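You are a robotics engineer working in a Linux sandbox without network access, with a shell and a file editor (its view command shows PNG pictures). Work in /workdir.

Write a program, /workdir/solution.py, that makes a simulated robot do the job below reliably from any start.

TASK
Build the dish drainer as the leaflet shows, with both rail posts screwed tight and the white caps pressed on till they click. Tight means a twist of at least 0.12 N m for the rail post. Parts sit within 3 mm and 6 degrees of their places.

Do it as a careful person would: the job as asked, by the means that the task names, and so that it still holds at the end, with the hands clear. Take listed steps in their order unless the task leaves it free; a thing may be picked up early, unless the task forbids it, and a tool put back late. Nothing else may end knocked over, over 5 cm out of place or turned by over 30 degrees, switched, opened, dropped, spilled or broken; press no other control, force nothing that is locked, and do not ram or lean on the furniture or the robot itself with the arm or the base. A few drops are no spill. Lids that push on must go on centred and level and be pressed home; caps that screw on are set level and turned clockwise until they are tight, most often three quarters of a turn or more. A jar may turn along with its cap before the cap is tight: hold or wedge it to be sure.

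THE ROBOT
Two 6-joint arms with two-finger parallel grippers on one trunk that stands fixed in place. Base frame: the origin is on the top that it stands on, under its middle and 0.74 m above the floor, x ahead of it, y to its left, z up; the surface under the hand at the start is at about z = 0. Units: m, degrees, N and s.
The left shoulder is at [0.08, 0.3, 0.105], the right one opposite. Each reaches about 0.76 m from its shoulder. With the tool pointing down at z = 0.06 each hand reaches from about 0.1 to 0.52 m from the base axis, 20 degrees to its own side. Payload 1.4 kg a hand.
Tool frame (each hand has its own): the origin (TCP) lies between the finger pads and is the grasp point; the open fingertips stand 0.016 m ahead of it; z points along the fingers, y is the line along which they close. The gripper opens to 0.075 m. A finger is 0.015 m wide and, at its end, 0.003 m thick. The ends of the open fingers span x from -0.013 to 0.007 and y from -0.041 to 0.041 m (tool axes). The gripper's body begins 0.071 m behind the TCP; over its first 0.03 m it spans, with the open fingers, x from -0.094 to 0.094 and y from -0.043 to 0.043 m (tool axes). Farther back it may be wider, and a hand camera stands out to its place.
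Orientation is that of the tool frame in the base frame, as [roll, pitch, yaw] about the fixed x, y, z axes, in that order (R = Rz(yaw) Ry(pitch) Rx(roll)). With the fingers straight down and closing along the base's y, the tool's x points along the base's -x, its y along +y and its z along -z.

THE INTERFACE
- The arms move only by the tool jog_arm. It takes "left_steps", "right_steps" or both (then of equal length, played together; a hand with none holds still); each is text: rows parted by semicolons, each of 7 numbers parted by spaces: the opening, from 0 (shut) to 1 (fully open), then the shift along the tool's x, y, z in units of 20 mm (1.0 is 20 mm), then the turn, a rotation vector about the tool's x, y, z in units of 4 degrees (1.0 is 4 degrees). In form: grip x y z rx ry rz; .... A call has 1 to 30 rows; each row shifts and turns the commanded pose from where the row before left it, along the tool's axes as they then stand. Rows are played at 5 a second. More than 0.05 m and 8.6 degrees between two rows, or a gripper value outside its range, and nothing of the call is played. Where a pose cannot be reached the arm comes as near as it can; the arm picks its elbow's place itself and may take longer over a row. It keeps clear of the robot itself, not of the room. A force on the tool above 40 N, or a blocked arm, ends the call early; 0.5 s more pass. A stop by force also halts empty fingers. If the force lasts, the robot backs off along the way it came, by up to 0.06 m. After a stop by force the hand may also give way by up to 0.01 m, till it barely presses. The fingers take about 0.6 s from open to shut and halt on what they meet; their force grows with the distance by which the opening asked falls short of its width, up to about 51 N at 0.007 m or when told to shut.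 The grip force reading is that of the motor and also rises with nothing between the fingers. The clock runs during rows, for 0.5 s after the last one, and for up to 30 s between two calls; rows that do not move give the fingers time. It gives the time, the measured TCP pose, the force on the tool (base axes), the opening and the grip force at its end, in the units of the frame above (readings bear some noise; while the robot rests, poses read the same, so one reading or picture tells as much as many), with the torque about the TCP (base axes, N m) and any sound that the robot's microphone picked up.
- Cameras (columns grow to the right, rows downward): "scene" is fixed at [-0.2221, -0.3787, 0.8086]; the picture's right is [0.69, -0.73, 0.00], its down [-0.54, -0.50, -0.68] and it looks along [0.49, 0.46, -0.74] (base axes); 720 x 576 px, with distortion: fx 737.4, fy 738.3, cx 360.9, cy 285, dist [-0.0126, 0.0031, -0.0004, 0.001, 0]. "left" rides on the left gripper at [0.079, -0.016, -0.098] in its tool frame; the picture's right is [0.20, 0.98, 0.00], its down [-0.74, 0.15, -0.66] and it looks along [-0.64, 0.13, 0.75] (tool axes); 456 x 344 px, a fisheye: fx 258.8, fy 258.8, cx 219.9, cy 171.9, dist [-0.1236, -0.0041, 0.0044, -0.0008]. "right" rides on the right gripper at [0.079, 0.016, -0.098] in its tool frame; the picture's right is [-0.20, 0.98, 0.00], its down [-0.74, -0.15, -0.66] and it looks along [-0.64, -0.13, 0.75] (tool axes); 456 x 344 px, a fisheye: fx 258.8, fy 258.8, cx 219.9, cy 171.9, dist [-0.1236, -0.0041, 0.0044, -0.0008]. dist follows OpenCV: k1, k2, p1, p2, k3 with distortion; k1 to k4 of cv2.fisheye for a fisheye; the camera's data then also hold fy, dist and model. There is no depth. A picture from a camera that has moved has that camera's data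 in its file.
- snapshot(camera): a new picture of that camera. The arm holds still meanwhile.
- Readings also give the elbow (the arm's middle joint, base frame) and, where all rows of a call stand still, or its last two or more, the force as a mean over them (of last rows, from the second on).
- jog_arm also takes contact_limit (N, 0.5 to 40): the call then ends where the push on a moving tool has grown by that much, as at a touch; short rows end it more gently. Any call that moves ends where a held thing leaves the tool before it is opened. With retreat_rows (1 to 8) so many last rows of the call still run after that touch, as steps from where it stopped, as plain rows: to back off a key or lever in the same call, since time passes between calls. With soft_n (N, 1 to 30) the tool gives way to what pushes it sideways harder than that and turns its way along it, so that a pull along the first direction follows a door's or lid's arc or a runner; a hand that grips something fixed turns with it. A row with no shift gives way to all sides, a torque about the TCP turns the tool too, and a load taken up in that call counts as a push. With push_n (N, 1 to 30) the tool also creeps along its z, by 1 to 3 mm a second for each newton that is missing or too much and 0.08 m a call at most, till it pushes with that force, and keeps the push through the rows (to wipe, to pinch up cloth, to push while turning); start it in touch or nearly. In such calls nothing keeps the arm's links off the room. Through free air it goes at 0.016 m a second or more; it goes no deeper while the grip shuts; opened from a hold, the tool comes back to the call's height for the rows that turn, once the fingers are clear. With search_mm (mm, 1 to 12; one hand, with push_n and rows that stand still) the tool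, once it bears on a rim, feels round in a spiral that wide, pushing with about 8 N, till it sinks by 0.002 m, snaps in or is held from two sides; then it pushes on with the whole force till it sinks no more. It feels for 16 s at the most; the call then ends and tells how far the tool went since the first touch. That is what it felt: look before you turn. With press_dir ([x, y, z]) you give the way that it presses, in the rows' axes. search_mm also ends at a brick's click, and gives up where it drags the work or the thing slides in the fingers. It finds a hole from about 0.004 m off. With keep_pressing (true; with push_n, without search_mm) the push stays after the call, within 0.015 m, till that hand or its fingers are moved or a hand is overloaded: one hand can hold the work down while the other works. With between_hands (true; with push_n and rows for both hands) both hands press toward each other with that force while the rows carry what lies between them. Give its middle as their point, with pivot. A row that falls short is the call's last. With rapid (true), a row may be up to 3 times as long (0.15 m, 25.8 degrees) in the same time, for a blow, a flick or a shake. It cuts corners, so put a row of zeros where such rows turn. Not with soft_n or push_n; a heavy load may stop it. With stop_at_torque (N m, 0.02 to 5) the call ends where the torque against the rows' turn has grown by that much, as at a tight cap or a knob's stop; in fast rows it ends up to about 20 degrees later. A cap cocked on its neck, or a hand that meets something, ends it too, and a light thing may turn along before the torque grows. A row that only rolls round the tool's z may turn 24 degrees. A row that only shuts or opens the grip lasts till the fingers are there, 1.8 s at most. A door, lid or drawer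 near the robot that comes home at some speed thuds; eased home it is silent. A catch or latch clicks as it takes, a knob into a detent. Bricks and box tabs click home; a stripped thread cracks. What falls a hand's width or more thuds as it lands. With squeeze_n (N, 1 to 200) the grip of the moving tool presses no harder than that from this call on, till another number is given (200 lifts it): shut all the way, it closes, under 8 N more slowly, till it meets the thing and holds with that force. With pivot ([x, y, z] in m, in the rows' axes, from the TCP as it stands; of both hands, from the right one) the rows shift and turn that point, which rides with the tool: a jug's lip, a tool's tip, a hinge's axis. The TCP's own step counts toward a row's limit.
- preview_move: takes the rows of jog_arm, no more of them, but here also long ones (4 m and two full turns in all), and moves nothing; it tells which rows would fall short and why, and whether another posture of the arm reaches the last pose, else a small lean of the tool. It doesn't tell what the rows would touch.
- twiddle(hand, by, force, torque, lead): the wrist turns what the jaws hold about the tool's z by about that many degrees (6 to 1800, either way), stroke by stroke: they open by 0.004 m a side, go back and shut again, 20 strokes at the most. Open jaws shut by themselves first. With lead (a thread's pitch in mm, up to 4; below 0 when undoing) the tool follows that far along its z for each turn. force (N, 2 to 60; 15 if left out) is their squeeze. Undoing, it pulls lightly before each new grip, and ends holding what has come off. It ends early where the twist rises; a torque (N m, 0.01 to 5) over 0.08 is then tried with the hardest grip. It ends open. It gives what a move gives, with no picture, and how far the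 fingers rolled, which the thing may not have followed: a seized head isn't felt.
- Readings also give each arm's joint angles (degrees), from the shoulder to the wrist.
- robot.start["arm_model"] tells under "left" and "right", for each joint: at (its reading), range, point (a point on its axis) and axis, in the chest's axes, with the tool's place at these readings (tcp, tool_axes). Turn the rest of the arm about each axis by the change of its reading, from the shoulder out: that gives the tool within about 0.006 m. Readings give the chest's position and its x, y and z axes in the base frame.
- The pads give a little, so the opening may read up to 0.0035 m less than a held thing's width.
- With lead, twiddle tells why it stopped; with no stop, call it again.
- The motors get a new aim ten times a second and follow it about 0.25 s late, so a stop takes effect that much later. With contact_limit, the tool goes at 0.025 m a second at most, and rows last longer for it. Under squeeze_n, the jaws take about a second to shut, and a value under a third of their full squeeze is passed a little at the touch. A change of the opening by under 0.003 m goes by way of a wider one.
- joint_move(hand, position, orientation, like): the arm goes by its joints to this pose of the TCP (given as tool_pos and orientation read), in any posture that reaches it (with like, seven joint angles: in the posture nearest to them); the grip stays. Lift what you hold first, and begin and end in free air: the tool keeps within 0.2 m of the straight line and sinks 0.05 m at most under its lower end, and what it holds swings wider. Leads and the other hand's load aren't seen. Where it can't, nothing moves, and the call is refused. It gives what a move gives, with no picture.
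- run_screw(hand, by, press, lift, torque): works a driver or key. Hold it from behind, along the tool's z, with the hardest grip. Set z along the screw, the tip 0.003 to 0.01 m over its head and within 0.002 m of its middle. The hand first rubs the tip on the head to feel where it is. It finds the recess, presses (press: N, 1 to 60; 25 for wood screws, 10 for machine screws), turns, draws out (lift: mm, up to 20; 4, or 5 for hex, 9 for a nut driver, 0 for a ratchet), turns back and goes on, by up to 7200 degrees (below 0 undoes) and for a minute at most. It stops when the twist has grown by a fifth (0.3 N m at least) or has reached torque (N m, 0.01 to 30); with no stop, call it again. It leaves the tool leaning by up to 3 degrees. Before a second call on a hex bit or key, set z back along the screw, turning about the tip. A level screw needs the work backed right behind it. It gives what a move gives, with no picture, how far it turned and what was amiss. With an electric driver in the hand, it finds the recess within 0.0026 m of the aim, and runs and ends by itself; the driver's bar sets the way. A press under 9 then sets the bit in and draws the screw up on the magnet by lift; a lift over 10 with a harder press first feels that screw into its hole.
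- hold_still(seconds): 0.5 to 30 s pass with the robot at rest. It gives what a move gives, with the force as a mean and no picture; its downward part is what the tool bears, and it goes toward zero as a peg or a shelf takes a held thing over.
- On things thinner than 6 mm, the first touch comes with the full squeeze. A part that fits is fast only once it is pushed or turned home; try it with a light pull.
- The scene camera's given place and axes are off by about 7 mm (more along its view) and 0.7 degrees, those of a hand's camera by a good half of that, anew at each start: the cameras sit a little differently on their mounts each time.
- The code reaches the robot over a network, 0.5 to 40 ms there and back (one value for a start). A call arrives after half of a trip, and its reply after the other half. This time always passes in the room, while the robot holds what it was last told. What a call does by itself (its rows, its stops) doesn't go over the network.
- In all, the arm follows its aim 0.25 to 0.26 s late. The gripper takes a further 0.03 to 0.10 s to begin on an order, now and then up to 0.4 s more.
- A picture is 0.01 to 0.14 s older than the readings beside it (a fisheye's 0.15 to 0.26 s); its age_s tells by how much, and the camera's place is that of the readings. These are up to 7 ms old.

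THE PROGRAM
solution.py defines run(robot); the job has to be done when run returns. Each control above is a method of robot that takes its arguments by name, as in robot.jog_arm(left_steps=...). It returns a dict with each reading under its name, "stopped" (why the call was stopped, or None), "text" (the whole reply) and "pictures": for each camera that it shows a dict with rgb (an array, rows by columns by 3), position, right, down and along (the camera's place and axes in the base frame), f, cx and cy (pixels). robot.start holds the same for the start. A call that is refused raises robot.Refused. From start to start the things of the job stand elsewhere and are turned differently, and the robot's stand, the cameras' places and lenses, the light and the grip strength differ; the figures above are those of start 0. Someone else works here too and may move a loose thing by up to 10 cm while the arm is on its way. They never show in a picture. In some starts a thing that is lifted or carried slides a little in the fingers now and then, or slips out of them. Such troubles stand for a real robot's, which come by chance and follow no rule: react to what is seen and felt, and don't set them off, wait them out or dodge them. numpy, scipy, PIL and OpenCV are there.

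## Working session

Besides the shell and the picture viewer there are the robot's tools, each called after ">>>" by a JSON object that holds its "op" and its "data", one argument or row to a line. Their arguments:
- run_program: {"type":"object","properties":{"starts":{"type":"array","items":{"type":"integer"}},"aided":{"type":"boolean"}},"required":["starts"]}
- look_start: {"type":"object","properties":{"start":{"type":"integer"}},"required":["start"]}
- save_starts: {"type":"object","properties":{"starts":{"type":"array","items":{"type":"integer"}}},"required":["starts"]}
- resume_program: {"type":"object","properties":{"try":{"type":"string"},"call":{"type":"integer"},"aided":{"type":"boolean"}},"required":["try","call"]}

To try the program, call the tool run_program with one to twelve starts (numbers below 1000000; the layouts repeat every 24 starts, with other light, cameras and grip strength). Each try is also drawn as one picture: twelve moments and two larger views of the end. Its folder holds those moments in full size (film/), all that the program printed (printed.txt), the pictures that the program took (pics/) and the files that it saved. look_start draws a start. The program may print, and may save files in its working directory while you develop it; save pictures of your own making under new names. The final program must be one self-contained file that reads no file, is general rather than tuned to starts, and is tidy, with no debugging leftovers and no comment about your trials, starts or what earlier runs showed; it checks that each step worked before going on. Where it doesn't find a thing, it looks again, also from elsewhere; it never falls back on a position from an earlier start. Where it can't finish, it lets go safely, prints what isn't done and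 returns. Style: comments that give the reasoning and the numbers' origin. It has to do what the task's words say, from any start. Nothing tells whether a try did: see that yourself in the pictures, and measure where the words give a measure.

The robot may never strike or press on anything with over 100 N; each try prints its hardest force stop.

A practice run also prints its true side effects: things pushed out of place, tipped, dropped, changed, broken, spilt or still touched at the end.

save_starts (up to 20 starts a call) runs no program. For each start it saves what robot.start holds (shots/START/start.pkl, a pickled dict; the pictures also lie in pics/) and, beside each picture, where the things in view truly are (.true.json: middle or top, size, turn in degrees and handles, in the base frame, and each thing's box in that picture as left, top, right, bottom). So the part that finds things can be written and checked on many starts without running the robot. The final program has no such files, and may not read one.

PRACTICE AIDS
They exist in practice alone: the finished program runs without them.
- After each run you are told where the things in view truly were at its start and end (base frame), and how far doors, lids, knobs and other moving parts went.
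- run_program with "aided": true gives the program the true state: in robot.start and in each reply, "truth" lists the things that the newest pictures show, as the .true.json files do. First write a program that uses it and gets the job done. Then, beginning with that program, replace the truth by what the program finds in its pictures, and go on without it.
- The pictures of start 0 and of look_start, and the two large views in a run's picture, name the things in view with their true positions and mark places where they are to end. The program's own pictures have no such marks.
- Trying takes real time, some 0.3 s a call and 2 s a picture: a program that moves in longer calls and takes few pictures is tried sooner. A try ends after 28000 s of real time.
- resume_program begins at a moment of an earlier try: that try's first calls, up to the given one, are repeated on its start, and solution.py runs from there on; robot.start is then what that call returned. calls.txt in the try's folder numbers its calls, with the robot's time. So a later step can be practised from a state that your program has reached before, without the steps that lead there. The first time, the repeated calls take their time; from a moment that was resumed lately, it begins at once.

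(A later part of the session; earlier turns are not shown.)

```bash
cd /workdir && cat src/60_world.py src/80_plan.py
```

```text
# ---------------------------------------------------------------- the room, and ways through it

# Friction and lag leave a travelling hand up to about a centimetre off its path.
CLEARANCE = 18 * MM
FAR = 40 * MM
BRUSH = 3 * MM      # by how much a finger may brush a neighbour aside in a tight spot
# About how far the hand's outer parts go when a joint turns by a radian.
JOINT_SWEEP = np.array([0.35, 0.35, 0.3, 0.22, 0.18, 0.1])


def sweep(a, b):
    return norm((a - b) * JOINT_SWEEP)


def wall(y):
    return obstacle(shift(y=y + 0.5), 0, 2000, 3000, 1000)


class World:
    """All that is known to be in the room, and how to move the arms among it."""

    def __init__(self, robot):
        self.arms = [Arm(robot, side) for side in ("left", "right")]
        self.random, self.latest = np.random.default_rng(0), (None, None)
        self.table = obstacle(pose(), -100, 0, 3000, 3000)
        # The robot's own fixed parts: a mast that leans back between the arms, and each arm's foot and plate.
        mast = shift(z=0.1) @ spin(1, -27 * DEG)
        self.things = [self.table, obstacle(pose(), 0, 120, 110), obstacle(mast, 0, 700, 96)]
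        for arm in self.arms:
            self.things += [obstacle(pose(arm.foot), 0, 130, 100), obstacle(pose(arm.foot), 0, 6, 74, 204)]
        # By its own readings, the robot also refuses to enter at least these spaces (mapped with preview_move).
        self.barred = self.things[1:3] + [obstacle(pose(arm.foot), *sizes) for arm in self.arms
                                          for sizes in ((0, 66, 78, 218), (50, 135, 122))]
        # Space that the arms keep out of until they have looked: all that is lower than the tallest part,
        # the far side where the leaflet stands, and all to the left of where the left arm starts.
        self.unseen = [obstacle(pose(), 0, 165, 3000, 3000),
                       obstacle(shift(x=0.39) @ spin(1, LEAFLET_LEAN) @ shift(x=0.2), 0, 300, 400, 3000), wall(0.39)]

    def of(self, *kinds):
        return [thing for thing in self.things if thing.kind in kinds]

    def add(self, thing):
        self.things.append(thing)
        return thing

    @contextmanager
    def without(self, *things):
        """Takes things out of the room for a while, so that they hide nothing."""
        everything, self.things = self.things, [thing for thing in self.things if thing not in things]
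        yield
        self.things = everything

    def other(self, arm):
        return self.arms[1 - self.arms.index(arm)]

    def distances(self, points, things, within):
        """The distance from each point to the nearest of these things, or about `within` if that is less."""
        flat = points.reshape(-1, 3)
        x, y, z = np.ascontiguousarray(flat.T)
        least, most, nearest = flat.min(0), flat.max(0), np.full(len(flat), within)
        for thing in things:
            T = thing.pose
            for solid in thing.kind.solids:
                middle, half = apply(T, solid.middle), np.abs(T[:3, :3]) @ solid.half + within
                if (middle - half < most).all() and (middle + half > least).all():
                    near = np.flatnonzero((np.abs(z - middle[2]) < half[2]) & (np.abs(y - middle[1]) < half[1]))
                    near = near[np.abs(x[near] - middle[0]) < half[0]]
                    nearest[near] = np.minimum(nearest[near], solid.distance((flat[near] - T[:3, 3]) @ T[:3, :3]))
        return nearest.reshape(points.shape[:-1])

    def around(self, arm, ignore=()):
        """What an arm must keep off. One arm works at a time, and the other is parked meanwhile."""
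        things = [thing for thing in self.things if thing is not arm.held and thing not in ignore]
        return things + self.unseen + limbs(self.other(arm))

    def gaps(self, arm, q, opening, ignore=()):
        """The free space round each of the arm's balls, for each row of joint angles."""
        centres, radii = arm.balls(q, opening)
        gaps = self.distances(centres, self.around(arm, ignore), LINK_RADIUS + FAR)
        shoulder, *_, tool = arm.frames(q)
        hand = apply(tool @ inverse(arm.true_pose(q)), centres[:, LINK_BALLS:])
        upper = apply(inverse(shoulder), hand)
        upper[..., 2] -= np.clip(upper[..., 2], 0, arm.lengths[0])
        upper = norm(upper) - LINK_RADIUS
        upper[:, 1:1 + len(HAND_BALLS)] -= 12 * MM
        gaps[:, LINK_BALLS:] = np.min([gaps[:, LINK_BALLS:], upper, self.distances(hand, self.barred, LINK_RADIUS + FAR)], 0)
        return np.minimum(gaps - radii, FAR)

    def clearance(self, arm, q):
        """The least free space round the arm and what it holds."""
        gaps = self.gaps(arm, q, max(arm.width, arm.opening)).min(1)
        if arm.held:
            skin = apply(arm.true_pose(q) @ arm.held.local, arm.held.kind.skin())
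            gaps = np.minimum(gaps, self.distances(skin, self.around(arm), FAR).min(1))
        return gaps

    def depths(self, eye, rays, things, swell=0.0):
        """How far each ray runs till it meets one of these things."""
        depths = np.full(rays.shape[:-1], np.inf)
        for thing in things:
            T = thing.pose
            for solid in thing.kind.solids:
                depths = np.minimum(depths, solid.entry((eye - T[:3, 3]) @ T[:3, :3], rays @ T[:3, :3], swell))
        return depths

    def settled(self, kind, rest, place):
        """The pose in which a part rests on what is under this place: flat, or across the edge of something low."""
        middle = apply(place, kind.middle)
        place = flat_pose(*middle[:2], yaw_of(place @ inverse(rest))) @ rest
        middle, skin = apply(place, kind.middle), apply(place, kind.skin(5 * MM))
        skin, heights = skin[skin[:, 2] < 1.5 * MM], np.arange(0, 0.05, MM)
        inside = self.distances(skin * [1, 1, 0] + np.outer(heights - MM / 2, EZ)[:, None], self.things, MM) < 0
        ground = np.zeros(len(skin))
        for height, solid in zip(heights, inside):
            ground[solid & (height - ground < kind.width)] = height     # it lies under what leaves room for it
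        along, slopes = place[:3, 2 if kind.round else 0], np.linspace(-0.5, 0.5, 101)
        rises = (ground - np.outer(slopes, (skin - middle)[:, :2] @ along[:2])).max(1)
        best = (rises + 3 * MM * np.abs(slopes)).argmin()
        return pose(middle) @ nudge(np.r_[rises[best] * EZ, slopes[best] * np.cross(along, EZ)]) @ pose(-middle) @ place

    def shaft(self, arm, q):
        """The way straight up from these joints to where there is room, and the clearance along it."""
        rises = np.arange(0, 0.15, 0.005)
        path = arm.joints_for(shift(z=rises[1:]) @ arm.true_pose(q))
        path = np.r_[[q], path[np.cumprod(arm.room(path) > 2 * DEG) > 0]]
        gaps = np.maximum(self.clearance(arm, path), 0)
        free = np.cumprod(gaps > np.minimum(np.maximum.accumulate(gaps), 5 * MM) - 2 * MM)
        count = 1 + np.where(free, np.minimum(gaps, CLEARANCE) - 0.02 * rises[:len(gaps)], -1).argmax()
        return path[:count], gaps[:count]

    def crawl(self, arm, q, count):
        """A way out of a tight place: of many small steps, always the one that leads to most room and toward parking."""
        path, step = [q], np.zeros(6)
        while len(path) < count and sweep(path[-1], PARKED) > 0.02:
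            steps = unit(2 * step + self.random.normal(size=(80, 6)))
            q = np.clip(path[-1] + 8 * MM * steps / JOINT_SWEEP, *(arm.limits + [2 * DEG, -2 * DEG]).T)
            best = (self.clearance(arm, q) - 0.2 * sweep(q, PARKED)).argmax()
            path, step = path + [q[best]], steps[best]
        return np.array(path), self.clearance(arm, np.array(path))

    def connect(self, arm, ends, count, wanted):
        """A way between two stances that keeps the wanted clearance, and the clearance along it; or None.

        The shortest way over so many random stopovers, most of them higher up, is checked leg by leg;
        a blocked leg is struck out and the search repeated.
        """
        tight = self.clearance(arm, ends)

        def surplus(q, wanted):
            # The ends may be in tight places; from there the demand grows gradually.
            gaps = self.clearance(arm, q)
            return gaps, gaps - np.minimum((tight - 2 * MM + 0.15 * sweep(q[:, None], ends)).min(1), wanted)

        share, size = np.clip(self.random.uniform(-0.4, 1.4, (count, 1)), 0, 1), self.random.uniform(0.15, 1.2, (count, 1))
        stray = size * DEG * self.random.normal([0, -22, 0, 0, 0, 0], [6, 9, 14, 14, 10, 10], (count, 6))
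        nodes = np.clip(ends[0] + share * (ends[1] - ends[0]) + stray, *(arm.limits + [4 * DEG, -4 * DEG]).T)
        nodes = np.r_[ends, nodes[surplus(nodes, wanted + 5 * MM)[1] > 0] if count else nodes]
        lengths, legs = sweep(nodes[:, None], nodes) + 0.04, {}
        for _ in range(1 + count):
            before, chain = dijkstra(lengths, indices=1, return_predecessors=True)[1], [0]
            while before[chain[-1]] >= 0:
                chain.append(before[chain[-1]])
            if len(chain) == 1:
                break
            for i, j in zip(chain, chain[1:]):
                if (i, j) not in legs:
                    q = np.linspace(nodes[i], nodes[j], int(sweep(nodes[i], nodes[j]) / 0.012) + 3)
                    gaps, spare = surplus(q, wanted)
                    if spare.min() < 0:
                        lengths[i, j] = lengths[j, i] = 0
                        break
                    legs[i, j] = q, gaps
            else:
                return join(*[legs[leg] for leg in zip(chain, chain[1:])])
        return None

    def route(self, arm, goal):
        """A free way to the goal, and the clearance along it: a plain one, or one that crawls out of both ends."""
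        if np.isnan(goal).any() or self.clearance(arm, goal[None]) < -BRUSH - MM:
            raise Setback(f"there is no room for the {arm.side} hand")
        for count in (0, 60):
            way = self.connect(arm, np.array([arm.q, goal]), count, CLEARANCE)
            if way:
                return way
        for count, wanted in ((8, CLEARANCE), (20, CLEARANCE), (45, CLEARANCE / 2), (100, CLEARANCE / 3)):
            out, back = self.crawl(arm, arm.q, count), self.crawl(arm, goal, count)
            way = self.connect(arm, np.array([out[0][-1], back[0][-1]]), 60, wanted)
            if way and all(gaps.min() > min(gaps[0] - 2 * MM, wanted) for _, gaps in (out, back)):
                return join(out, way, (back[0][::-1], back[1][::-1]))
        raise Setback(f"there is no free way for the {arm.side} hand")

    @staticmethod
    def paced(arm, q, gaps):
        """Cuts a way into rows that stay under jog_arm's limits, and are shorter where there is little room."""
        T = arm.frames(q)[-1]
        steps = inverse(T[:-1]) @ T[1:]
        rows = np.max([norm(steps[:, :3, 3]) / 0.036, norm(turn_of(steps)) / (7 * DEG),
                       np.abs(np.diff(q, axis=0)).max(1) / (9 * DEG)], 0)
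        clock = np.r_[0, np.cumsum(rows / np.clip(0.12 + 1.3 * gaps[1:] / FAR, 0.12, 1))]
        # Half and quarter rows at the ends keep the hand from swinging past its goal.
        times = np.cumsum(np.r_[0.5, np.ones(int(clock[-1])), 0.5, 0.25, 0.1])
        times *= clock[-1] / times[-1]
        return np.stack([np.interp(times, clock, angles) for angles in q.T], -1)

    def rise(self, arm):
        path, gaps = self.shaft(arm, arm.q)
        if len(path) > 1:
            arm.move(self.paced(arm, path, gaps))

    def park(self, arm):
        if sweep(arm.q, PARKED) > 0.02:
            self.rise(arm)
            arm.move(self.paced(arm, *self.route(arm, PARKED)))

    def go(self, arm, goal, opening=None):
        """Brings an arm up, across, and down to rest at the goal; the other one first withdraws."""
        self.latest = arm, goal
        self.rise(arm)
        self.park(self.other(arm))
        arm.anchor()
        arm.opening = arm.opening if arm.held else opening
        path, gaps = self.shaft(arm, goal)
        arm.move(self.paced(arm, *join(self.route(arm, path[-1]), (path[::-1], gaps[::-1]))), still=2)


# ---------------------------------------------------------------- choosing grasps

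PAD = np.array([-1, 0, 8]) * MM                                 # the middle of the pads' ends, in tool axes
FINGERTIPS = np.array([(7, 0, 16), (-5, 0, 16), (-56, 0, -43)]) * MM
PLAY = 19 * MM          # how much wider than a part the jaws open; the cup leaves no more
NARROW_PLAY = 10 * MM   # the same where there is no room for that
HOVER = 14 * MM         # how high the fingers, or a part's lower end, wait while the camera looks
# Where a part may be gripped (x and z in mm).
GRIPS = {POST: [(0, z) for z in (97, 82, 67, 52)], CUP: [(0, z) for z in (86, 74, 50, 26)], CAP: [(0, 10)],
         PLATE_PEG: [(0, z) for z in (80, 66, 52)], GLASS_PEG: [(0, z) for z in (119, 102, 85, 68)],
         RAIL: [(x, 10) for x in range(-100, 101, 25)]}
# The lean with which a part is offered to its hole, and the axis of that lean.
LEANS = {POST: (1, 12 * DEG), PLATE_PEG: (1, 12 * DEG), GLASS_PEG: (1, 12 * DEG), CAP: (1, 12 * DEG),
         CUP: (1, 6 * DEG), RAIL: (0, 10 * DEG)}
STROKE_STEP = 7.5 * DEG
OPEN_SPOT = np.array([0.16, 0.03])      # between the robot and the base, where both hands have room
SHOVE_OPENING = 8 * MM
GOOD, RELAY_COST = 5.0, 1.0     # a cost that needs no bettering, and the cost of setting a part down on the way


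def grasps(kind):
    """Tool poses in the part's frame, and their costs.

    A hand that points down presses best. The pads let a part turn at about 0.25 N m, so a short lever is safest.
    """
    pitches = np.arange(-134, 140, 8) if kind in (CUP, CAP) else np.arange(-86, 95, 8)
    rank, pitch = grid(np.arange(len(GRIPS[kind])), pitches * DEG).T
    x, z = np.array(GRIPS[kind])[rank.astype(int)].T * MM
    lever = np.abs(x) + z - z.min()
    return tool_pose(np.stack([x, 0 * x, z], -1), 0, pitch) @ pose(-PAD), 25 * lever + 2 * (pitch - 15 * DEG) ** 2


def twins(part, place):
    """All the poses that are as good as this one for a part."""
    turns = spin(2, np.arange(0, 360, 12 if part.kind.round else 180) * DEG)
    if not part.sense and place[2, 2] < 0.8:
        turns = np.r_[turns, part.kind.end_over_end @ turns]
    return place @ turns


def clear_above(part, tools):
    """How far these tool poses have to rise for the fingers to hover over a part, and not to put a low one in the shade."""
    return max(part.skin[:, 2].max() + HOVER, 55 * MM * (part.kind is CAP)) - apply(tools, FINGERTIPS)[..., 2].min(-1)


def leaning(kind, share):
    """A lean about the middle of the part's lower end."""
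    axis, angle = LEANS[kind]
    return shift(z=kind.low) @ spin(axis, share * angle) @ shift(z=-kind.low)


def drag_of(kind, leant):
    """The level direction in which a leaning part is dragged: toward its lean, or against it if it has the hole."""
    return unit(leant[..., :3, 2] * [1, 1, 0]) * (-1 if kind in (CAP, RAIL) else 1)


# One pick and place: the part's pose to grasp it by, the tool's pose in that frame, and the jaws' opening.
Carry = namedtuple("Carry", "part arm place hold opening site")


class Planner:
    """Finds an arm and a grasp that suit both where a part is and where it goes."""

    def __init__(self, world):
        self.world, self.shunned = world, []

    def shun(self, arm, q):
        """Makes a stance that has failed, and those like it, dearer."""
        self.shunned.append((arm, q))

    def strain(self, arm, tools, opening, ignore=(), margin=MM):
        """A cost for each tool pose that grows as room and joint travel run out; infinite where they have."""
        q = arm.joints_for(tools)
        # A nearly straight elbow needs many degrees for each further millimetre of reach.
        room = np.minimum(arm.room(q), 0.4 * (q[:, 2] - arm.limits[2, 0] - 8 * DEG))
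        cost = np.full(len(tools), np.inf)
        able = room > 2.5 * DEG
        if able.any():
            gaps = self.world.gaps(arm, q[able], opening, ignore)
            gaps[:, :-2 * len(FINGER_BALLS)] -= 6 * MM     # only the fingers' place is known to a millimetre or two
            least = gaps.min(1)
            cost[able] = (np.where(least > margin, 10 * np.exp(-least / (3 * MM)), np.inf) + 0.03 * np.exp(-gaps / 0.01).sum(1)
                          + 4 * np.exp(-room[able] / (4 * DEG)) + 0.8 * q[able, 4] ** 2 + 0.1 * q[able, 5] ** 2
                          + sum(3 * np.exp(-(sweep(q[able], bad) / 0.04) ** 2) for who, bad in self.shunned if who is arm))
        return cost

    def worst(self, cost, arm, tools, *terms):
        """Each cost raised to the strain of a further tool pose; those that are out of the question are skipped."""
        cost, live = cost.copy(), np.isfinite(cost)
        if live.any():
            cost[live] = np.maximum(cost[live], self.strain(arm, tools[live], *terms))
        return cost

    def stances(self, arm, part, site, holds, play=PLAY):
        """For each grasp the best way to take the part (site is the part) or to set it down at a site.

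        Gives the costs, the part's poses, and the sides (1 or -1) toward which it has room to lean.
        """
        kind, places = part.kind, twins(part, site.pose)
        # In a tight spot the hand may come at a slant; the jaws then roll a low part square to themselves.
        margin, slant = (-BRUSH, 0.55) if play < PLAY else (MM, 0.2)
        if play < PLAY and kind in (RAIL, CAP):
            rolls = pose(kind.middle) @ spin(0, np.array([0, -16, 16]) * DEG) @ pose(-kind.middle)
            places = (places[:, None] @ rolls).reshape(-1, 4, 4)
        hold, turn = grid(np.arange(len(holds)), np.arange(len(places))).T
        tools, width = places[turn] @ holds[hold], kind.width
        low = np.maximum(site.skin[:, 2].min() + 8 * MM - apply(tools, FINGERTIPS)[..., 2].min(1), 0)
        cost = np.where((np.abs(tools[:, 2, 1]) < slant) & (tools[:, 2, 2] < 0) & (low < 16 * MM)
                        & (arm.room(arm.solve(tools)) > -5 * DEG), 0, np.inf)
        ignore, side = [] if site is part else [part], np.ones(len(tools))

        def strain(poses, opening, ignore):
            return self.worst(cost, arm, poses, opening, ignore, margin)

        top = clear_above(site, tools)
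        for rise in (top, low, (low + top) / 2):
            cost = strain(shift(z=rise) @ tools, width + play, ignore)
        cost = strain(shift(z=low) @ tools, width, [part])
        if site is not part and site.final and kind is POST:
            cost = strain(shift(z=5 * MM) @ places[turn] @ spin(2, -FIRST_TURN) @ holds[hold], width + play, ignore)
        if site is not part and site.depth:
            others, both = [t for t in self.world.around(arm, ignore) if t.kind is not BASE and t is not site.parent], []
            for way in (1, -1):
                leant = shift(z=site.depth + HOVER / 2) @ places @ leaning(kind, way)
                free = self.world.distances(apply(leant, kind.skin()), others, FAR).min(1) > 3 * MM
                # A part follows the soft wrist well when it is drawn toward it, and badly when it is pushed ahead of it.
                wrist = unit((leant[turn] @ holds[hold] @ inverse(arm.reach) - leant[turn])[:, :3, 3])
                pushed = 5 * np.maximum(-(wrist * drag_of(kind, leant[turn])).sum(1), 0)
                both.append(np.where(free[turn], strain(leant[turn] @ holds[hold], width, ignore) + pushed, np.inf))
            cost, side = np.min(both, 0), 1 - 2 * np.argmin(both, 0)
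        # The camera should see the part from just above the place, and its lower end when it is in the hand.
        spot = apply(site.pose, kind.middle)
        rays = (shift(z=top) @ tools @ arm.mount)[:, :3, 3] - spot
        cost = cost + 1.5 * (self.world.depths(spot, unit(rays), self.world.around(arm, [part]), 4 * MM) < norm(rays))
        cost = cost + 15 * tools[:, 2, 1] ** 2
        if site is not part and site.depth:
            ends = unit(apply(inverse(holds @ arm.mount), kind.low * EZ))
            cost = cost + 4 * ramp(np.arccos(ends[hold, 2]), 28 * DEG, 40 * DEG)
            # The aim for a push swings the camera back by up to 4 cm, which the robot refuses near the arm's column.
            camera = (tools @ arm.mount)[:, :3, 3] - arm.foot
            cost = cost + 6 * ramp(norm(camera[:, :2]), 0.16, 0.125) * (camera[:, 2] < 0.18)
        best = cost.reshape(len(holds), -1).argmin(1) + np.arange(len(holds)) * len(places)
        return cost[best], places[turn[best]], side[best]

    def swing(self, post):
        """The arm and the tool poses, in the post's frame, of the longest clockwise stroke that has room."""
        holds, best = grasps(POST)[0], (0, None, None)
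        holds = holds[:len(holds) // len(GRIPS[POST])]
        turns = spin(2, -np.arange(0, 2 * np.pi, STROKE_STEP))
        for arm in self.world.arms:
            for hold in holds:
                tools = post.pose @ turns @ hold
                strain = np.max([self.strain(arm, shift(z=rise) @ tools, POST.width + PLAY, [post])
                                 for rise in (0, clear_above(post, tools))], 0)
                for first in np.flatnonzero(strain < 4):
                    stroke = np.roll(np.arange(len(turns)), -first)[:25]
                    stroke = stroke[np.cumprod(strain[stroke] < 4) > 0]
                    # The more the hand points down, the more it turns by its wrist alone, and the less it shoves.
                    worth = len(stroke) * (1 - 0.5 * abs(hold[0, 2])) - strain[stroke].mean()
                    if worth > best[0] and len(stroke) > 4:
                        best = worth, arm, turns[stroke] @ hold
        if not best[1]:
            raise Setback("there is no room to turn the post")
        return best[1:]

    def relays(self, part):
        """Places where a part can be left to be taken anew: free holes that it stands in, or free spots of the table."""
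        world, kind = self.world, part.kind
        places = [Site(kind, base.pose @ pose(HOLES[k]), base, -POST.low)
                  for base in world.of(BASE) for k in (*FRONT_ROW, *BACK_ROW) if kind is POST]
        places.sort(key=lambda site: norm(site.middle[:2]))
        places += [site for holder in world.of(*SLOTS) for site in sites(holder) if site.kind is kind and part.sense >= 0]
        spots = world.random.uniform([0.12, -0.22, -np.pi], [0.32, 0.28, np.pi], (300, 3))
        # A cup or a cap that has fallen over is righted by quarter turns, and may first have to be laid another way round.
        rests = [rest for rest in kind.rests() if -0.5 < rest[2, 2] - part.pose[2, 2] < 1.5 or kind in RODS]
        places += [Site(kind, flat_pose(*spot) @ rests[k % len(rests)]) for k, spot in enumerate(spots)]

        def free(site):
            others = [thing for thing in world.things if thing not in (part, world.table, site.parent)]
            return world.distances(site.skin, others, FAR).min() > 15 * MM and norm(site.middle - part.middle) > 0.01

        return islice(filter(free, places), 60)

    def choose(self, parts, goal):
        """The cheapest carry that brings one of the parts to the goal, or to a place from which it can get there; or None."""
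        kind, arms, offers, starts = goal.kind, self.world.arms, [], {}
        holds, liking = grasps(kind)
        held = parts[0].parent in arms
        if held:
            holds, liking = np.r_[[inverse(parts[0].local)], holds], np.r_[0, liking]
        ends = {arm: liking + self.stances(arm, parts[0], goal, holds)[0] for arm in arms}

        def offer(start, site, onward):
            (part, arm, play), (costs, places) = start, starts[start]
            k = (costs + onward).argmin()
            offers.append(((costs + onward)[k], Carry(part, arm, places[k], holds[k], kind.width + play, site)))

        def best():
            return min(offers, key=lambda each: each[0])

        for play, part in product((PLAY, NARROW_PLAY), parts):
            for arm in arms:
                if held:
                    costs, places = np.where((np.arange(len(holds)) == 0) & (arm.held is part), 0, np.inf), [None] * len(holds)
                else:
                    costs, places, _ = self.stances(arm, part, part, holds, play)
                starts[part, arm, play] = costs + 1.5 * (play < PLAY), places
                offer((part, arm, play), goal, ends[arm] if part.sense >= 0 else np.inf)
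            if best()[0] < GOOD:
                break
        part = min(starts, key=lambda start: (starts[start][0] + liking).min())[0]
        able = [start for start in starts if start[0] is part and np.isfinite(starts[start][0]).any()]
        if best()[0] > GOOD and able:
            for count, site in enumerate(self.relays(part)):
                there = again = {arm: self.stances(arm, part, site, holds)[0] for arm in arms}
                if part.sense < 0:
                    again = {arm: self.stances(arm, part, site, kind.end_over_end @ holds)[0] for arm in arms}
                rest = RELAY_COST * (1 if site.depth else 3) + min((again[arm] + ends[arm]).min() for arm in arms)
                for start in able:
                    offer(start, site, (liking if site.depth else np.minimum(liking, 3)) + there[start[1]] + rest)
                if best()[0] < GOOD + RELAY_COST + 0.5 * count:
                    break
        self.cost = best()[0]  # trace
        if np.isinf(best()[0]): trace('no plan', [round(float(s[0].min()), 1) for s in starts.values()], [round(float(e.min()), 1) for e in ends.values()])  # trace
        return best()[1] if np.isfinite(best()[0]) else None

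    def allowed(self, arm, tools, opening):
        """Whether the robot itself allows these tool poses; if not, the last one is shunned."""
        self.world.park(self.world.other(arm))
        path = arm.joints_for(tools)
        if arm.room(path).min() > 0 and arm.allows(path, opening + 4 * MM):
            return True
        trace('  refused', arm.side, path[-1] / DEG)
        self.shun(arm, path[-1])
        return False

    def plan(self, parts, goal):
        """The cheapest carry whose grasp the robot allows, or None."""
        for _ in range(20):
            carry = self.choose(parts, goal)
            if not carry or carry.arm.held:
                return carry
            tool = carry.place @ carry.hold
            if self.allowed(carry.arm, shift(z=np.arange(clear_above(carry.part, tool) + 0.014, 0, -0.015)) @ tool, carry.opening):
                return carry
        return None

    def shove(self, part):
        """The arm and the tool poses that push a part toward the open with the fingertips, or topple a rail that is on edge."""
        world, skin, others, offers = self.world, part.skin, [t for t in self.world.things if t is not part], []
        on_edge = part.kind is RAIL and abs(part.pose[2, 1]) > 0.7
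        room = np.minimum(world.distances(skin, others, FAR), 4 * MM) - 2 * MM
        # The fingers push flat on or with both their edges, since a corner would slip round the part.
        quarter, pitch, slant = grid(range(0, 360, 90), range(-60, 41, 10), range(-50, 51, 10)).T * DEG
        hands = tool_pose(np.zeros(3), quarter, pitch) @ spin(0, slant) @ pose(-FINGERTIPS[:2].mean(0))
        hands = shift(z=6 * MM * np.abs(hands[:, 2, :2]).sum(1)) @ hands
        spots = (apply(part.pose, RAIL.middle + np.outer([0, -0.05, 0.05, -0.1, 0.1], EX)) + 6 * MM * EZ if on_edge
                 else [part.middle - 0.2 * np.ptp(skin[:, 2]) * EZ])
        for spot, turn, length in product(spots, spin(2, np.arange(0, 360, 12) * DEG), (0.022, 0.05)):
            way = turn[:3, 0]
            ends = np.r_[spot[:2], 0.055] + np.outer([0, length], way)
            gain, = np.diff(2 * world.distances(ends, others, 0.055) - norm(ends[:, :2] - OPEN_SPOT))
            swept = world.distances(skin + np.outer([0.3, 0.6, 1], length * way)[:, None], others, FAR)
            if (abs(way @ part.pose[:3, 2]) > 0.95 if on_edge else gain > 0.1 * length) and (swept > room).all():
                behind = (world.distances(spot - np.outer(np.arange(0, 0.14, MM), way), [part], FAR) < 16 * MM).sum() * MM
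                starts = pose(spot - behind * way) @ turn @ hands
                paths = np.array([shift(z=share * clear_above(part, starts)) @ starts for share in (1, 0.5, 0)]
                                 + [pose(share * (length + 8 * MM) * way) @ starts for share in (0.5, 1)])
                for arm in world.arms:
                    cost = np.zeros(len(hands))
                    for stage in (2, 4, 0, 1, 3):
                        cost = self.worst(cost, arm, paths[stage], SHOVE_OPENING, [part] * (stage > 2), 0)
                    offers += [(cost[k] - 80 * gain, arm, paths[:, k]) for k in np.flatnonzero(np.isfinite(cost))]
        for cost, arm, path in sorted(offers, key=lambda offer: offer[0])[:40]:
            if self.allowed(arm, path, SHOVE_OPENING):
                trace('shove', part.kind.name, len(offers), arm.side, cost, path[2][:3, 3] * 1000, path[4][:3, 3] * 1000, path[2][2, :3])
                return arm, path
        return None, None
```

```bash
cd /workdir && cat src/90_job.py dev/p3.py
```

```text
# ---------------------------------------------------------------- the job

TRIES = 16      # for each step; a regrasp, or a part that is found elsewhere, also takes one


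class Job:
    def __init__(self, robot):
        self.robot, self.world, self.goals = robot, World(robot), []
        for arm in self.world.arms:
            arm.find_mount(robot.start["pictures"][arm.side])
        self.eyes = Eyes(self.world, robot.start["pictures"])
        self.survey, self.planner = Survey(self.world, self.eyes), Planner(self.world)
        self.fitter = Fitter(self.world, self.eyes, self.survey, self.planner)

    def persist(self, step, *arguments):
        """Repeats a step till it tells that it is done; after a setback, it goes on from how things are then."""
        self.planner.shunned, self.survey.vouched, self.survey.missed = [], [], []
        for _ in range(TRIES):
            try:
                self.regroup()
                if step(*arguments):
                    return True
            except (Setback, self.robot.Refused, np.linalg.LinAlgError) as setback:
                trace('SETBACK')
                print(f"Setback: {setback}.")
                self.planner.shun(*self.world.latest)
        return False

    def regroup(self):
        """Frees the hands of what they are not meant to hold, and looks for what has slipped out or is in doubt."""
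        for arm in self.world.arms:
            part = arm.held
            if part and not arm.grips(part.kind):
                print(f"The {part.kind.name} has slipped out of the {arm.side} hand.")
                arm.held = None
                self.survey.lose(part)
            if not arm.held and not arm.opening:
                arm.grip(arm.width + PLAY)
        self.survey.resolve()

    def due(self):
        """The places that have no fitted part, in the leaflet's order."""
        return [goal for goal in self.goals if not any(part.fitted and goal.has(part) for part in self.world.of(goal.kind))]

    def advance(self, goal):
        """Carries a part to the goal, or nearer to it; tells whether it is another goal's turn then."""
        world, fitter = self.world, self.fitter
        if goal is not self.due()[0]:
            return self.withdraw()
        parts = [part for part in world.of(goal.kind) if not part.fitted]
        if not parts:
            self.survey.locate(Thing(goal.kind, goal.pose))
            return False
        # What is in a hand, or on the base but not fitted, comes first; else the parts near the robot do.
        parts.sort(key=lambda part: norm(part.middle[:2] - OPEN_SPOT))
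        parts = ([part for part in parts if part.parent in world.arms]
                 or [part for part in parts if part.parent is goal.parent or world.distances(part.skin, [goal.parent], FAR).min() < 2 * MM]
                 or parts)
        part, arm = parts[0], None
        if not (goal.kind is POST and part.parent is goal.parent and goal.has(part)):
            carry = self.planner.plan(parts, goal)
            if not carry:
                fitter.put_down(part.parent) if part.parent in world.arms else fitter.shove(part.parent or part)
                return False
            part, arm = carry.part, carry.arm
            trace(goal.kind.name, arm.side, 'pitch', np.arctan2(carry.hold[0, 2], -carry.hold[2, 2]) / DEG, 'cost', self.planner.cost, part.middle * 1000, 'to', carry.site.middle * 1000, 't', arm.reply['clock'])
            if not arm.held and not fitter.take(carry):
                return False
            fitter.place(arm, carry.site)
            if carry.site is not goal:
                return False
        if goal.kind is POST:
            fitter.screw(part)
        else:
            fitter.confirm(arm, part)
        part.fitted = True
        for arm in world.arms:
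            arm.clicked = False
        return True

    def withdraw(self):
        """Puts down what is still in a hand, and takes the hands away."""
        for arm in sorted(self.world.arms, key=lambda arm: -sweep(arm.q, PARKED)):
            if arm.held:
                self.fitter.put_down(arm)
            self.world.park(arm)
        return True

    def build(self):
        """Gives the names of the parts that are not fitted."""
        if not self.survey.base and not self.persist(self.survey.first_look):
            return ["all parts"]
        self.goals, latest = sites(self.survey.base), None
        # Each glass peg may have to be turned over, and its cap to be brought again; twice at the most.
        for _ in range(len(self.goals) + 4 * STOCK[GLASS_PEG]):
            if not self.due():
                break
            goal = self.due()[0]
            checkpoint(self)  # trace
            if latest and (goal.kind is not latest or goal.kind in (POST, CAP)):
                self.persist(self.survey.review)
            if not self.persist(self.advance, goal):
                break
            latest = goal.kind
        return [goal.kind.name for goal in self.due()]


def run(robot):
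    job = Job(robot)
    missing = job.build()
    job.persist(job.withdraw)
    print(f"Not fitted: {', '.join(missing)}." if missing else "The dish drainer is built.")


# probe the robot's keep-out with previews
def main(robot):
    import re
    w = World(robot); rng = w.random = np.random.default_rng(int(abs(w.arms[0].read[2, 3]) * 1e7)); out = []
    for a in w.arms: a.find_mount(robot.start['pictures'][a.side]); a.move(np.linspace(a.q, PARKED, 11)[1:], still=2); a.anchor()
    w.unseen = []; w.things = w.things[1:]; t0 = time.time()
    while time.time() - t0 < 420:
        arm = w.arms[rng.integers(2)]; n = 400; c = [w.arms[0].foot, w.arms[1].foot, w.arms[0].foot, w.arms[1].foot, np.zeros(3)][rng.integers(5)]
        op = arm.opening = arm.width = rng.choice([.008, .031, .04, .075])
        p = c + rng.uniform([-.07, -.17, 0], [.16, .17, .03 if rng.random() < .7 else .15], (n, 3))
        T = tool_pose(p, rng.uniform(0, 7, n), rng.uniform(-75, 75, n) * DEG) @ spin(0, rng.normal(0, 18, n) * DEG) @ pose(-PAD)
        q = arm.solve(T); q = q[arm.room(q) > 3 * DEG]
        if not len(q): continue
        g = w.clearance(arm, q); q = q[(g > -.016) & (g < 0)]
        if not len(q): continue
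        path, gaps = w.crawl(arm, q[0], 14)
        if gaps[-1] < .03: continue
        lead = np.linspace(arm.aim, path[-1], 15)
        if w.clearance(arm, lead).min() < .028: continue
        Q = np.r_[lead, path[-2::-1]]; F = arm.frames(Q)[-1]
        try: text = robot.r.preview_move(**{arm.side + '_steps': ';'.join(row(s, op) for s in inverse(F[:-1]) @ F[1:])})['text']
        except robot.Refused as e: text = 'REFUSED ' + str(e)
        out.append((arm.side, op, Q, text))
    pickle.dump(out, open('probe.pkl', 'wb')); trace(len(out))
```

```bash
cd /workdir && cat src/85_fit.py
```

```text
# ---------------------------------------------------------------- fitting parts

# A leaning end catches in its hole from 0 to 10 mm short of it, and up to 2 mm beside it.
# Where it lands, try by try (mm along and across the drag):
LANDINGS = [(-5, 0), (-8, 0), (-6, 1.5), (-6, -1.5), (-2, 0), (-11, 0)]
PAD_TORQUE = 0.125          # N m; half of what turns a part between the pads
PEG_SWAY = 7.0              # mm; how far the top of a glass peg gives way in its loose hole
PUSHES = (6.0, 15.0, 22.0)  # N; most parts sink under the first, and a cap clicks at about 12 N
MAX_BEND = 10 * DEG         # the farthest that a push may take a joint's aim from the joint
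SCREW_SQUEEZE = 42.0        # N; the pads slip round a post at about 0.3 N m then, which is tight and spares the thread
TIGHT = 0.14                # N m beyond the wrist's own friction; the task asks for 0.12
SEATED = 2.2 * MM           # the task allows 3 mm, and the pictures tell a height to within 1 mm


def squared(local):
    """The nearest pose, in tool axes, at which a part lies centred and flat between the pads."""
    across = local[:3, :3] @ unit(local[1, :3] * [1, 1, 0])
    local = pose(PAD) @ nudge(np.r_[0, 0, 0, np.cross(across, EY)]) @ pose(-PAD) @ local
    return shift(y=-local[1, 3]) @ local


class Fitter:
    """The hand work: taking a part, easing it into its place, and making it fast."""

    def __init__(self, world, eyes, survey, planner):
        self.world, self.eyes, self.survey, self.planner = world, eyes, survey, planner

    def take(self, carry):
        """Grips a part; tells False, before touching it, if it has to be planned for anew."""
        part, arm, kind = carry.part, carry.arm, carry.part.kind
        planned = carry.place @ carry.hold
        grasp = inverse(part.pose) @ planned
        self.world.go(arm, arm.joints_for(shift(z=clear_above(part, planned)) @ planned), carry.opening)
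        if not self.survey.sight(part, [self.eyes.look(arm)]) > STILL_THERE:
            self.survey.doubt(part)
        tool = part.pose @ grasp
        if norm((tool - planned)[:3, 3]) > 9 * MM:
            return False
        spare = apply(tool, FINGERTIPS)[:, 2].min() - part.skin[:, 2].min()
        # A low part leaves no room for an error in height, so the fingertips go on till they touch what it lies on.
        rises = np.r_[np.arange(clear_above(part, tool), 14 * MM, -7 * MM), np.array([11, 8, 6, 5]) * MM]
        arm.settle(arm.joints_for(shift(z=rises + max(-spare, 0)) @ tool), PAD)
        arm.move(arm.joints_for(shift(z=np.linspace(4 * MM + max(-spare, 0), -(spare + 2 * MM) * (spare < 8 * MM), 4)) @ tool))
        trace('  at', apply(inverse(arm.pose), tool[:3, 3]) * 1000, 'tips', (apply(arm.pose, FINGERTIPS)[:, 2].min() - part.skin[:, 2].min()) * 1000, arm.force)
        arm.grip(0.0, squeeze_n=200)
        trace('  gripped', arm.width * 1000, arm.reply[arm.side + '_gripper_force'])
        if not arm.grips(kind):
            self.survey.doubted.append(part)
            self.survey.missed.append(part.middle)
            raise Setback(f"the {kind.name} is not between the fingers")
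        # The jaws centre the part and square it to their pads.
        local = inverse(arm.pose) @ tool
        local = pose(local[:3, 3] * [1, 0, 1]) @ spin(1, turn_of(local)[1]) @ inverse(carry.hold)
        part.put(arm.pose @ local, arm)
        arm.held = part
        return True

    def shove(self, part):
        """Pushes a part that cannot be gripped as it lies, and has it looked for afterward."""
        (arm, path), before = self.planner.shove(part), part.middle
        self.survey.missed.append(before)
        if not arm:
            self.survey.lose(part)
            raise Setback(f"the {part.kind.name} is out of reach")
        hover, _, start, _, end = path
        self.world.go(arm, arm.joints_for(hover), SHOVE_OPENING)
        self.survey.sight(part, [self.eyes.look(arm)])
        amends = np.clip((part.middle - before) * [1, 1, 0], -4 * MM, 4 * MM)
        arm.settle(arm.joints_for(pose(amends + np.linspace(hover - start, 0, 9)[:, :3, 3]) @ start), PAD)
        self.survey.lose(part)
        arm.move(arm.joints_for(pose(amends + np.outer(np.r_[np.linspace(0, 1, 20), 0.95, 0.9], (end - start)[:3, 3])) @ start))

    def see_held(self, arm, view):
        """Finds how far the part has slid or turned between the pads; the farther, the clearer the picture must be.

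        The camera sits to one side of the jaws, so the knowledge that they centre the part also tells its distance.
        """
        part, kind, tool = arm.held, arm.held.kind, arm.pose
        expected, trials = tool @ squared(part.local), []
        along = expected[:3, 2 if kind.round else 0]
        frame = pose(apply(tool, PAD), np.c_[along, np.cross(tool[:3, 1], along), tool[:3, 1]])

        def moved(x):
            return frame @ nudge(x) @ inverse(frame)

        # Shifts along the part, sideways on the pads and toward one pad, then turns about these.
        spread = np.array([1.3 * MM, 1.2 * MM, 0.2 * MM, 0.1 * DEG, 0.2 * DEG, 1.2 * DEG])
        if kind is CAP:
            spread[[0, 1, 2, 5]] = MM, 2 * MM, 0.12 * MM, 0.3 * DEG    # it was gripped with the fingertips on the table, and has no lever
        slides = grid(np.linspace(-1, 1, 41) * min(kind.half.max() / 2, 25 * MM), np.arange(-8, 9, 2) * MM, [0])
        for turn in [0] if kind is CAP else np.arange(-36, 37, 1.5) * DEG:
            shifts = apply(spin(2, turn), slides)
            rarity = np.log1p((slides / spread[:3]) ** 2).sum(1) + np.log1p((turn / spread[5]) ** 2)
            outline = kind.outline(moved([0, 0, 0, 0, 0, turn]) @ expected, view.eye)
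            scores = contrast(view, outline, shifts @ frame[:3, :3].T, None) - (1.5 if kind is CAP else 0.8) * rarity
            trials.append((scores.max(), np.r_[shifts[scores.argmax()], 0, 0, turn]))
        start = max(trials, key=lambda trial: trial[0])[1]
        outline = placed(inverse(moved(start)), kind.outline(moved(start) @ expected, view.eye))
        x, _, hits = fit_edges(view, lambda x: placed(moved(x), outline), np.hypot(spread, start), None, (2, 1.5), start)
        trace('  held', hits.sum() / (len(hits) + 3), (apply(moved(x) @ expected, part.kind.low * EZ) - apply(expected, part.kind.low * EZ)) @ frame[:3, :3] * 1000, x[3:] / DEG)
        part.put(moved(x) @ expected if hits.sum() > 0.4 * len(hits) + 2 else expected, arm)

    def approach(self, arm, site, way):
        """Brings the held part over its place, and looks at both. way(place, side) gives the part's pose there."""
        part = arm.held
        (cost,), (place,), (side,) = self.planner.stances(arm, part, site, inverse(part.local)[None])
        if np.isinf(cost):
            raise Setback(f"the {part.kind.name} cannot be placed as it is held")
        turn = inverse(site.pose) @ place
        self.world.go(arm, arm.joints_for(way(place, side) @ inverse(part.local)))
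        view = self.eyes.look(arm)
        if site.parent and self.survey.sight(site.parent, [view]) < STILL_THERE:
            self.survey.doubt(site.parent)
        # The dark holes behind the part's end look much like that end, so their rims are blanked out.
        for hole in sites(site.parent) if site.parent else []:
            if hole.kind not in (CAP, RAIL):
                rim = circle(hole.kind.solids[-1].half[0] + 0.4 * MM, 24, hole.kind.low + hole.depth)
                cv2.polylines(view.open, [np.round(view.project(apply(hole.pose, rim))).astype(np.int32)], True, 0, 2)
        self.see_held(arm, view)
        return site.pose @ turn, side

    def set_down(self, arm, site):
        """Lowers the held part onto the table till it rests there."""
        place = self.approach(arm, site, lambda place, _: shift(z=HOVER) @ place)[0]
        rises = np.array([11, 8, 5, 2, 0, -2, -3]) * MM
        arm.move(arm.joints_for(shift(z=rises) @ place @ inverse(arm.held.local)))

    def offer(self, arm, site, landing):
        """Starts the held part in its place; tells whether it went in.

        Holes have no lead-in and the arm is good to a millimetre or two only. So the part lands leaning, short of
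        its place, is dragged till its low edge catches, and is stood up there with a little wiggle.
        """
        part, kind = arm.held, arm.held.kind

        def axes(place, side):
            """Along the drag, across it, and up."""
            toward = drag_of(kind, place @ leaning(kind, side))
            return np.array([toward, np.cross(EZ, toward), EZ])

        def poses(place, side, rows):
            """Rows give the lower end's way along the drag and height over the rim in mm, and the share of the lean."""
            return np.array([pose([way, landing[1], height + site.depth / MM] @ axes(place, side) * MM)
                             @ place @ leaning(kind, side * share) for way, height, share in rows])

        stance = self.approach(arm, site, lambda *stance: poses(*stance, [(landing[0], HOVER / MM, 1)])[0])
        self.eyes.calibration.loosen(1.5 * MM)
        frame, end = axes(*stance), apply(part.local, kind.low * EZ)

        def path(rows):
            return arm.joints_for(poses(*stance, rows) @ inverse(part.local))

        def move(rows, forces=np.zeros(3), still=0):
            """Gives where the lower end has got to, in mm."""
            arm.move(path(rows), forces=forces @ frame, point=end, still=still)
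            gap = frame @ (apply(arm.pose, end) - apply(site.pose, (kind.low + site.depth) * EZ)) / MM
            trace('    end', gap, frame[:2] @ part.pose[:3, 2] / DEG, frame @ arm.force)
            return gap

        give, sway = frame @ arm.give(end) @ frame.T, PEG_SWAY * (kind is CAP)
        trace('  offer side', stance[1], landing, 'give', give[2] * 1000, np.diag(give)[:2] * 1000, 'lever', norm(end - PAD) * 1000, 'K', np.linalg.inv(give)[2] / 1000)
        arm.settle(path([(landing[0], z, 1) for z in (11, 8, 6, 5)]), end)
        landed = move([(landing[0], z, 1) for z in (3, 1, -0.5, -2)])
        ways = np.linspace(min(landed[0], -2), 3 + sway, 5 + int((max(-landed[0], 0) + sway) / 2))[1:]
        # The holders are so light that they slide under a newton or so.
        pull = np.clip(PAD_TORQUE / norm(end - PAD), 1.3, 2.0) if site.parent.kind is BASE else 0.7
        drag = pull * np.minimum(0.5 + 0.25 * np.arange(len(ways)), 1)
        # The wrist is soft, and the line from it to the end is stiff. That turns a push along the drag, or an aim
        # beyond where the end has caught, into a rise; the downward force has to outweigh both.
        lift = np.linalg.inv(give)[2, 0] * np.maximum(ways + 2 - sway, 0) * MM
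        down = np.clip(np.maximum((drag * give[2, 0] + 3.5 * MM) / give[2, 2], 1.1 * pull + lift), 1.1 * pull, 6)
        steer = np.clip((landing[1] - landed[1]) / max(-landed[0], 3), -0.4, 0.4)
        across = steer * drag + 0.3 * (-1) ** np.arange(len(ways))
        dragged = move([(way, landed[2] - 1, 1) for way in ways], np.c_[drag, across, -down], 1)
        if dragged[0] > 9 + 1.5 * sway and dragged[2] > landed[2] - 2:
            return False
        depth, lean = landed[2] - np.arange(3, 10), np.maximum(np.linspace(0.8, -0.4, 7), 0)
        wiggle = np.c_[[0.8, 0.8, 0.8, 0.6, 0.4, 0, 0], [0.4, -0.4] * 3 + [0]] * pull
        stood = move(np.c_[(1 + sway) * (lean > 0.1), depth, lean], np.c_[wiggle, np.full(7, -max(down[-1], 2 * pull, 2.5))])
        # Even beside its hole, the end's middle comes down by the height of its low edge.
        sunk = max(landed[2], -0.5) - stood[2] - kind.half[1] * LEANS[kind][1] / MM
        return sunk > 3.5 and (kind is CUP or norm(stood[:2]) < 14)

    def press(self, arm, site):
        """Pushes the started part home along its axis, so that the loose base is not shoved; tells whether it is in."""
        part, kind = arm.held, arm.held.kind
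        point = apply(part.local, kind.low * EZ)
        start, rounds = apply(arm.pose, point), np.r_[circle(1, 3), -circle(1, 3), np.zeros((3, 3))]

        def height():
            return (part.pose - site.pose)[2, 3]

        for count, push in enumerate(PUSHES):
            # A cap takes its swaying peg back upright. The others go straight down from where their hole has led them.
            end = apply(arm.pose, point)
            home = np.r_[site.pose[:2, 3] if kind is CAP else end[:2], end[2] - max(height(), MM)]
            ends = end + np.outer([0.4, 0.7] + [1] * 7, home - end)
            # A little sideways force that goes round, and then some rocking, frees a part that has jammed askew.
            turns = Rotation.from_rotvec(np.cross(part.pose[:3, 2], EZ) + 2 * DEG * count * rounds).as_matrix()
            push = min(push, MAX_BEND / np.abs(arm.rates(arm.q, point)[2] / STIFFNESS).max())
            forces = np.outer(np.r_[np.linspace(4, push, 4), [push] * 4, push / 2], -EZ) + rounds
            path = arm.joints_for(pose(ends, turns) @ pose(-end) @ arm.pose)
            arm.move(np.r_[path, path[-1:]], forces=np.r_[forces, [-2 * EZ]], point=point)
            trace('  pressed', push, (part.pose - site.pose)[:3, 3] * 1000, part.pose[:2, 2] / DEG, arm.force, self.clicked())
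            if kind is not CAP and norm((apply(arm.pose, point) - start)[:2]) > 12 * MM + norm((start - site.pose[:3, 3])[:2]):
                return False
            if self.clicked() if kind is CAP else abs(height()) < 2.5 * MM:
                return True
            if height() < (-9 if kind is CAP else 0) * MM:
                break
        if kind is CAP and abs(height()) < 4 * MM:
            # Only a peg's top holds a cap, so one that goes home without a click speaks for the peg being upside down.
            peg = min(self.world.of(GLASS_PEG), key=lambda each: norm(each.middle - site.middle))
            peg.sense = max(peg.sense - 1, -1)
            if peg.sense < 0:
                peg.fitted = False
                raise Setback("the cap does not click on this end of the glass peg")
        return abs(height()) < 7 * MM and kind is not CAP

    def clicked(self):
        """Whether a click has been heard since the last part was fitted."""
        return any(arm.clicked for arm in self.world.arms)

    @staticmethod
    def caught(arm):
        """Whether the held rod's lower end is in a hole. Its height does not prove that, as it may have slid in the jaws.

        Light pushes from side to side move an end that stands beside its hole by 9 mm or more, else by half of that at most.
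        """
        part, rest, reached = arm.held, np.tile(arm.q, (3, 1)), []
        for push in (1.3, -1.3, 0):
            arm.move(rest, forces=push * arm.pose[:3, 1] - 0.5 * EZ, point=part.local[:3, 3])
            reached.append(apply(part.pose, part.kind.low * EZ))
        trace('  wiggled', part.kind.name, norm(reached[0] - reached[1]) * 1000)
        return norm(reached[0] - reached[1]) < 7 * MM

    def start_thread(self, arm, site):
        """Turns the post a little under a push, after which it stands by itself; tells whether it is low enough for that."""
        post, turns = arm.held, spin(2, -np.arange(STROKE_STEP, FIRST_TURN + DEG, STROKE_STEP))
        place, stud = shift(z=THREAD) @ site.pose @ spin(2, yaw_of(inverse(site.pose) @ post.pose)), post.local[:3, 3]
        arm.move(arm.joints_for(place @ turns @ inverse(post.local)), forces=-PUSHES[0] * EZ, point=stud, still=1)
        trace('  started', (post.pose - site.pose)[:3, 3] * 1000, arm.force)
        return (post.pose - site.pose)[2, 3] < THREAD + 5 * MM

    def fasten(self, arm, site):
        """Makes a started part safe to let go of; tells whether it is."""
        kind = arm.held.kind
        home = self.start_thread(arm, site) if kind is POST and site.final else self.press(arm, site)
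        return home and (kind not in RODS or not site.final or self.caught(arm))

    def place(self, arm, site):
        """Puts the held part in a place and lets go of it. If it will not go in, it is put down to be taken anew."""
        part = arm.held
        if not site.depth:
            self.set_down(arm, site)
        elif not (site.has(part) and self.fasten(arm, site)):
            if not any(self.offer(arm, site, landing) and self.fasten(arm, site) for landing in LANDINGS):
                self.planner.shun(arm, arm.q)
                if site.final:
                    self.put_down(arm)
                raise Setback(f"the {part.kind.name} does not go into its place")
        arm.grip(part.kind.width + PLAY)
        part.put(site.pose @ part.kind.end_over_end if part.sense < 0 else site.pose, site.parent)
        part.sense, arm.held = abs(part.sense), None

    def put_down(self, arm):
        part, hold = arm.held, inverse(arm.held.local)[None]
        self.place(arm, min(self.planner.relays(part), key=lambda site: self.planner.stances(arm, part, site, hold)[0][0]))

    def screw(self, post):
        """Turns the started post clockwise, stroke by stroke, till it is down and two strokes running find it tight."""
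        (arm, stroke), opening = self.planner.swing(post), POST.width + PLAY
        trace('  stroke', arm.side, len(stroke), np.arcsin(norm(stroke[0][:2, 2])) / DEG)
        self.world.go(arm, arm.joints_for(post.pose @ stroke[0]), opening)
        friction, tight = 0.08, 0
        # The thread takes about four turns.
        for count in range(int(2400 * DEG / ((len(stroke) - 1) * STROKE_STEP))):
            self.eyes.calibration.loosen(1.5 * MM)
            view = self.eyes.look(arm)
            if self.survey.sight_base(view) < STILL_THERE:
                self.survey.doubt(post.parent)
            if tight >= (5 if self.height(post, [view]) > SEATED else 2):
                return
            path = arm.joints_for(post.pose @ stroke)
            arm.grip(0.0, squeeze_n=SCREW_SQUEEZE)
            if not arm.grips(POST):
                self.survey.doubted.append(post)
                raise Setback("the post is not between the fingers")
            arm.move(path[1:], forces=-(2.0 if count else 5.0) * EZ, point=inverse(stroke[0])[:3, 3])
            tight = tight + 1 if arm.twist > friction + TIGHT else 0
            trace('  turned', arm.twist, friction, arm.force, (arm.pose - post.pose @ stroke[-1])[:3, 3] * 1000, arm.reply.get('heard'))
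            arm.grip(opening)
            arm.move(path[-2::-1], still=1)
            # The way back, with open jaws, shows the wrist's own friction.
            friction = (friction + max(-arm.twist, 0.06)) / 2
        raise Setback("the post does not get tight")

    def height(self, part, views):
        """How far the worst point of a part on the base is above its place; not a number if the pictures do not show it."""
        frame = pose(part.pose[:3, 3], np.c_[EZ, EX, EY])
        spread = np.array([6 * MM, 0.3 * MM, 0.3 * MM, 0.3 * DEG, DEG, DEG])
        place, support = self.eyes.fit(part, views, (7 * MM, 0.1 * MM), spread, True, frame, 6 * MM)
        trace('  seated', support, (place - part.pose)[:3, 3] * 1000, place[:2, 2] / DEG)
        return (apply(place, part.kind.skin()) - part.skin)[:, 2].max() if support > 0.55 else np.nan

    def confirm(self, arm, part):
        """Checks that a part sits in its place: a cap by its click, the others by two pictures, or by more."""
        if part.kind is CAP:
            if not self.clicked():
                raise Setback("the cap has not clicked")
            return
        views = [self.eyes.look(arm)]
        self.world.rise(arm)
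        for look in (lambda: [self.eyes.look(arm)], lambda: self.eyes.tour(part.skin[::5], 3)):
            views += look()
            self.survey.sight(part.parent, views[-3:])
            height = self.height(part, views)
            # A height that stays when the part has been pressed again is the pictures' error.
            if -2 * SEATED < height < min(SEATED + MM * self.survey.vouched.count(part), 2 * SEATED):
                return
        part.put(shift(z=np.nan_to_num(height)) @ part.pose, part.parent)
        self.survey.doubted.append(part)
        raise Setback(f"the {part.kind.name} is not seen to sit in its place")
```

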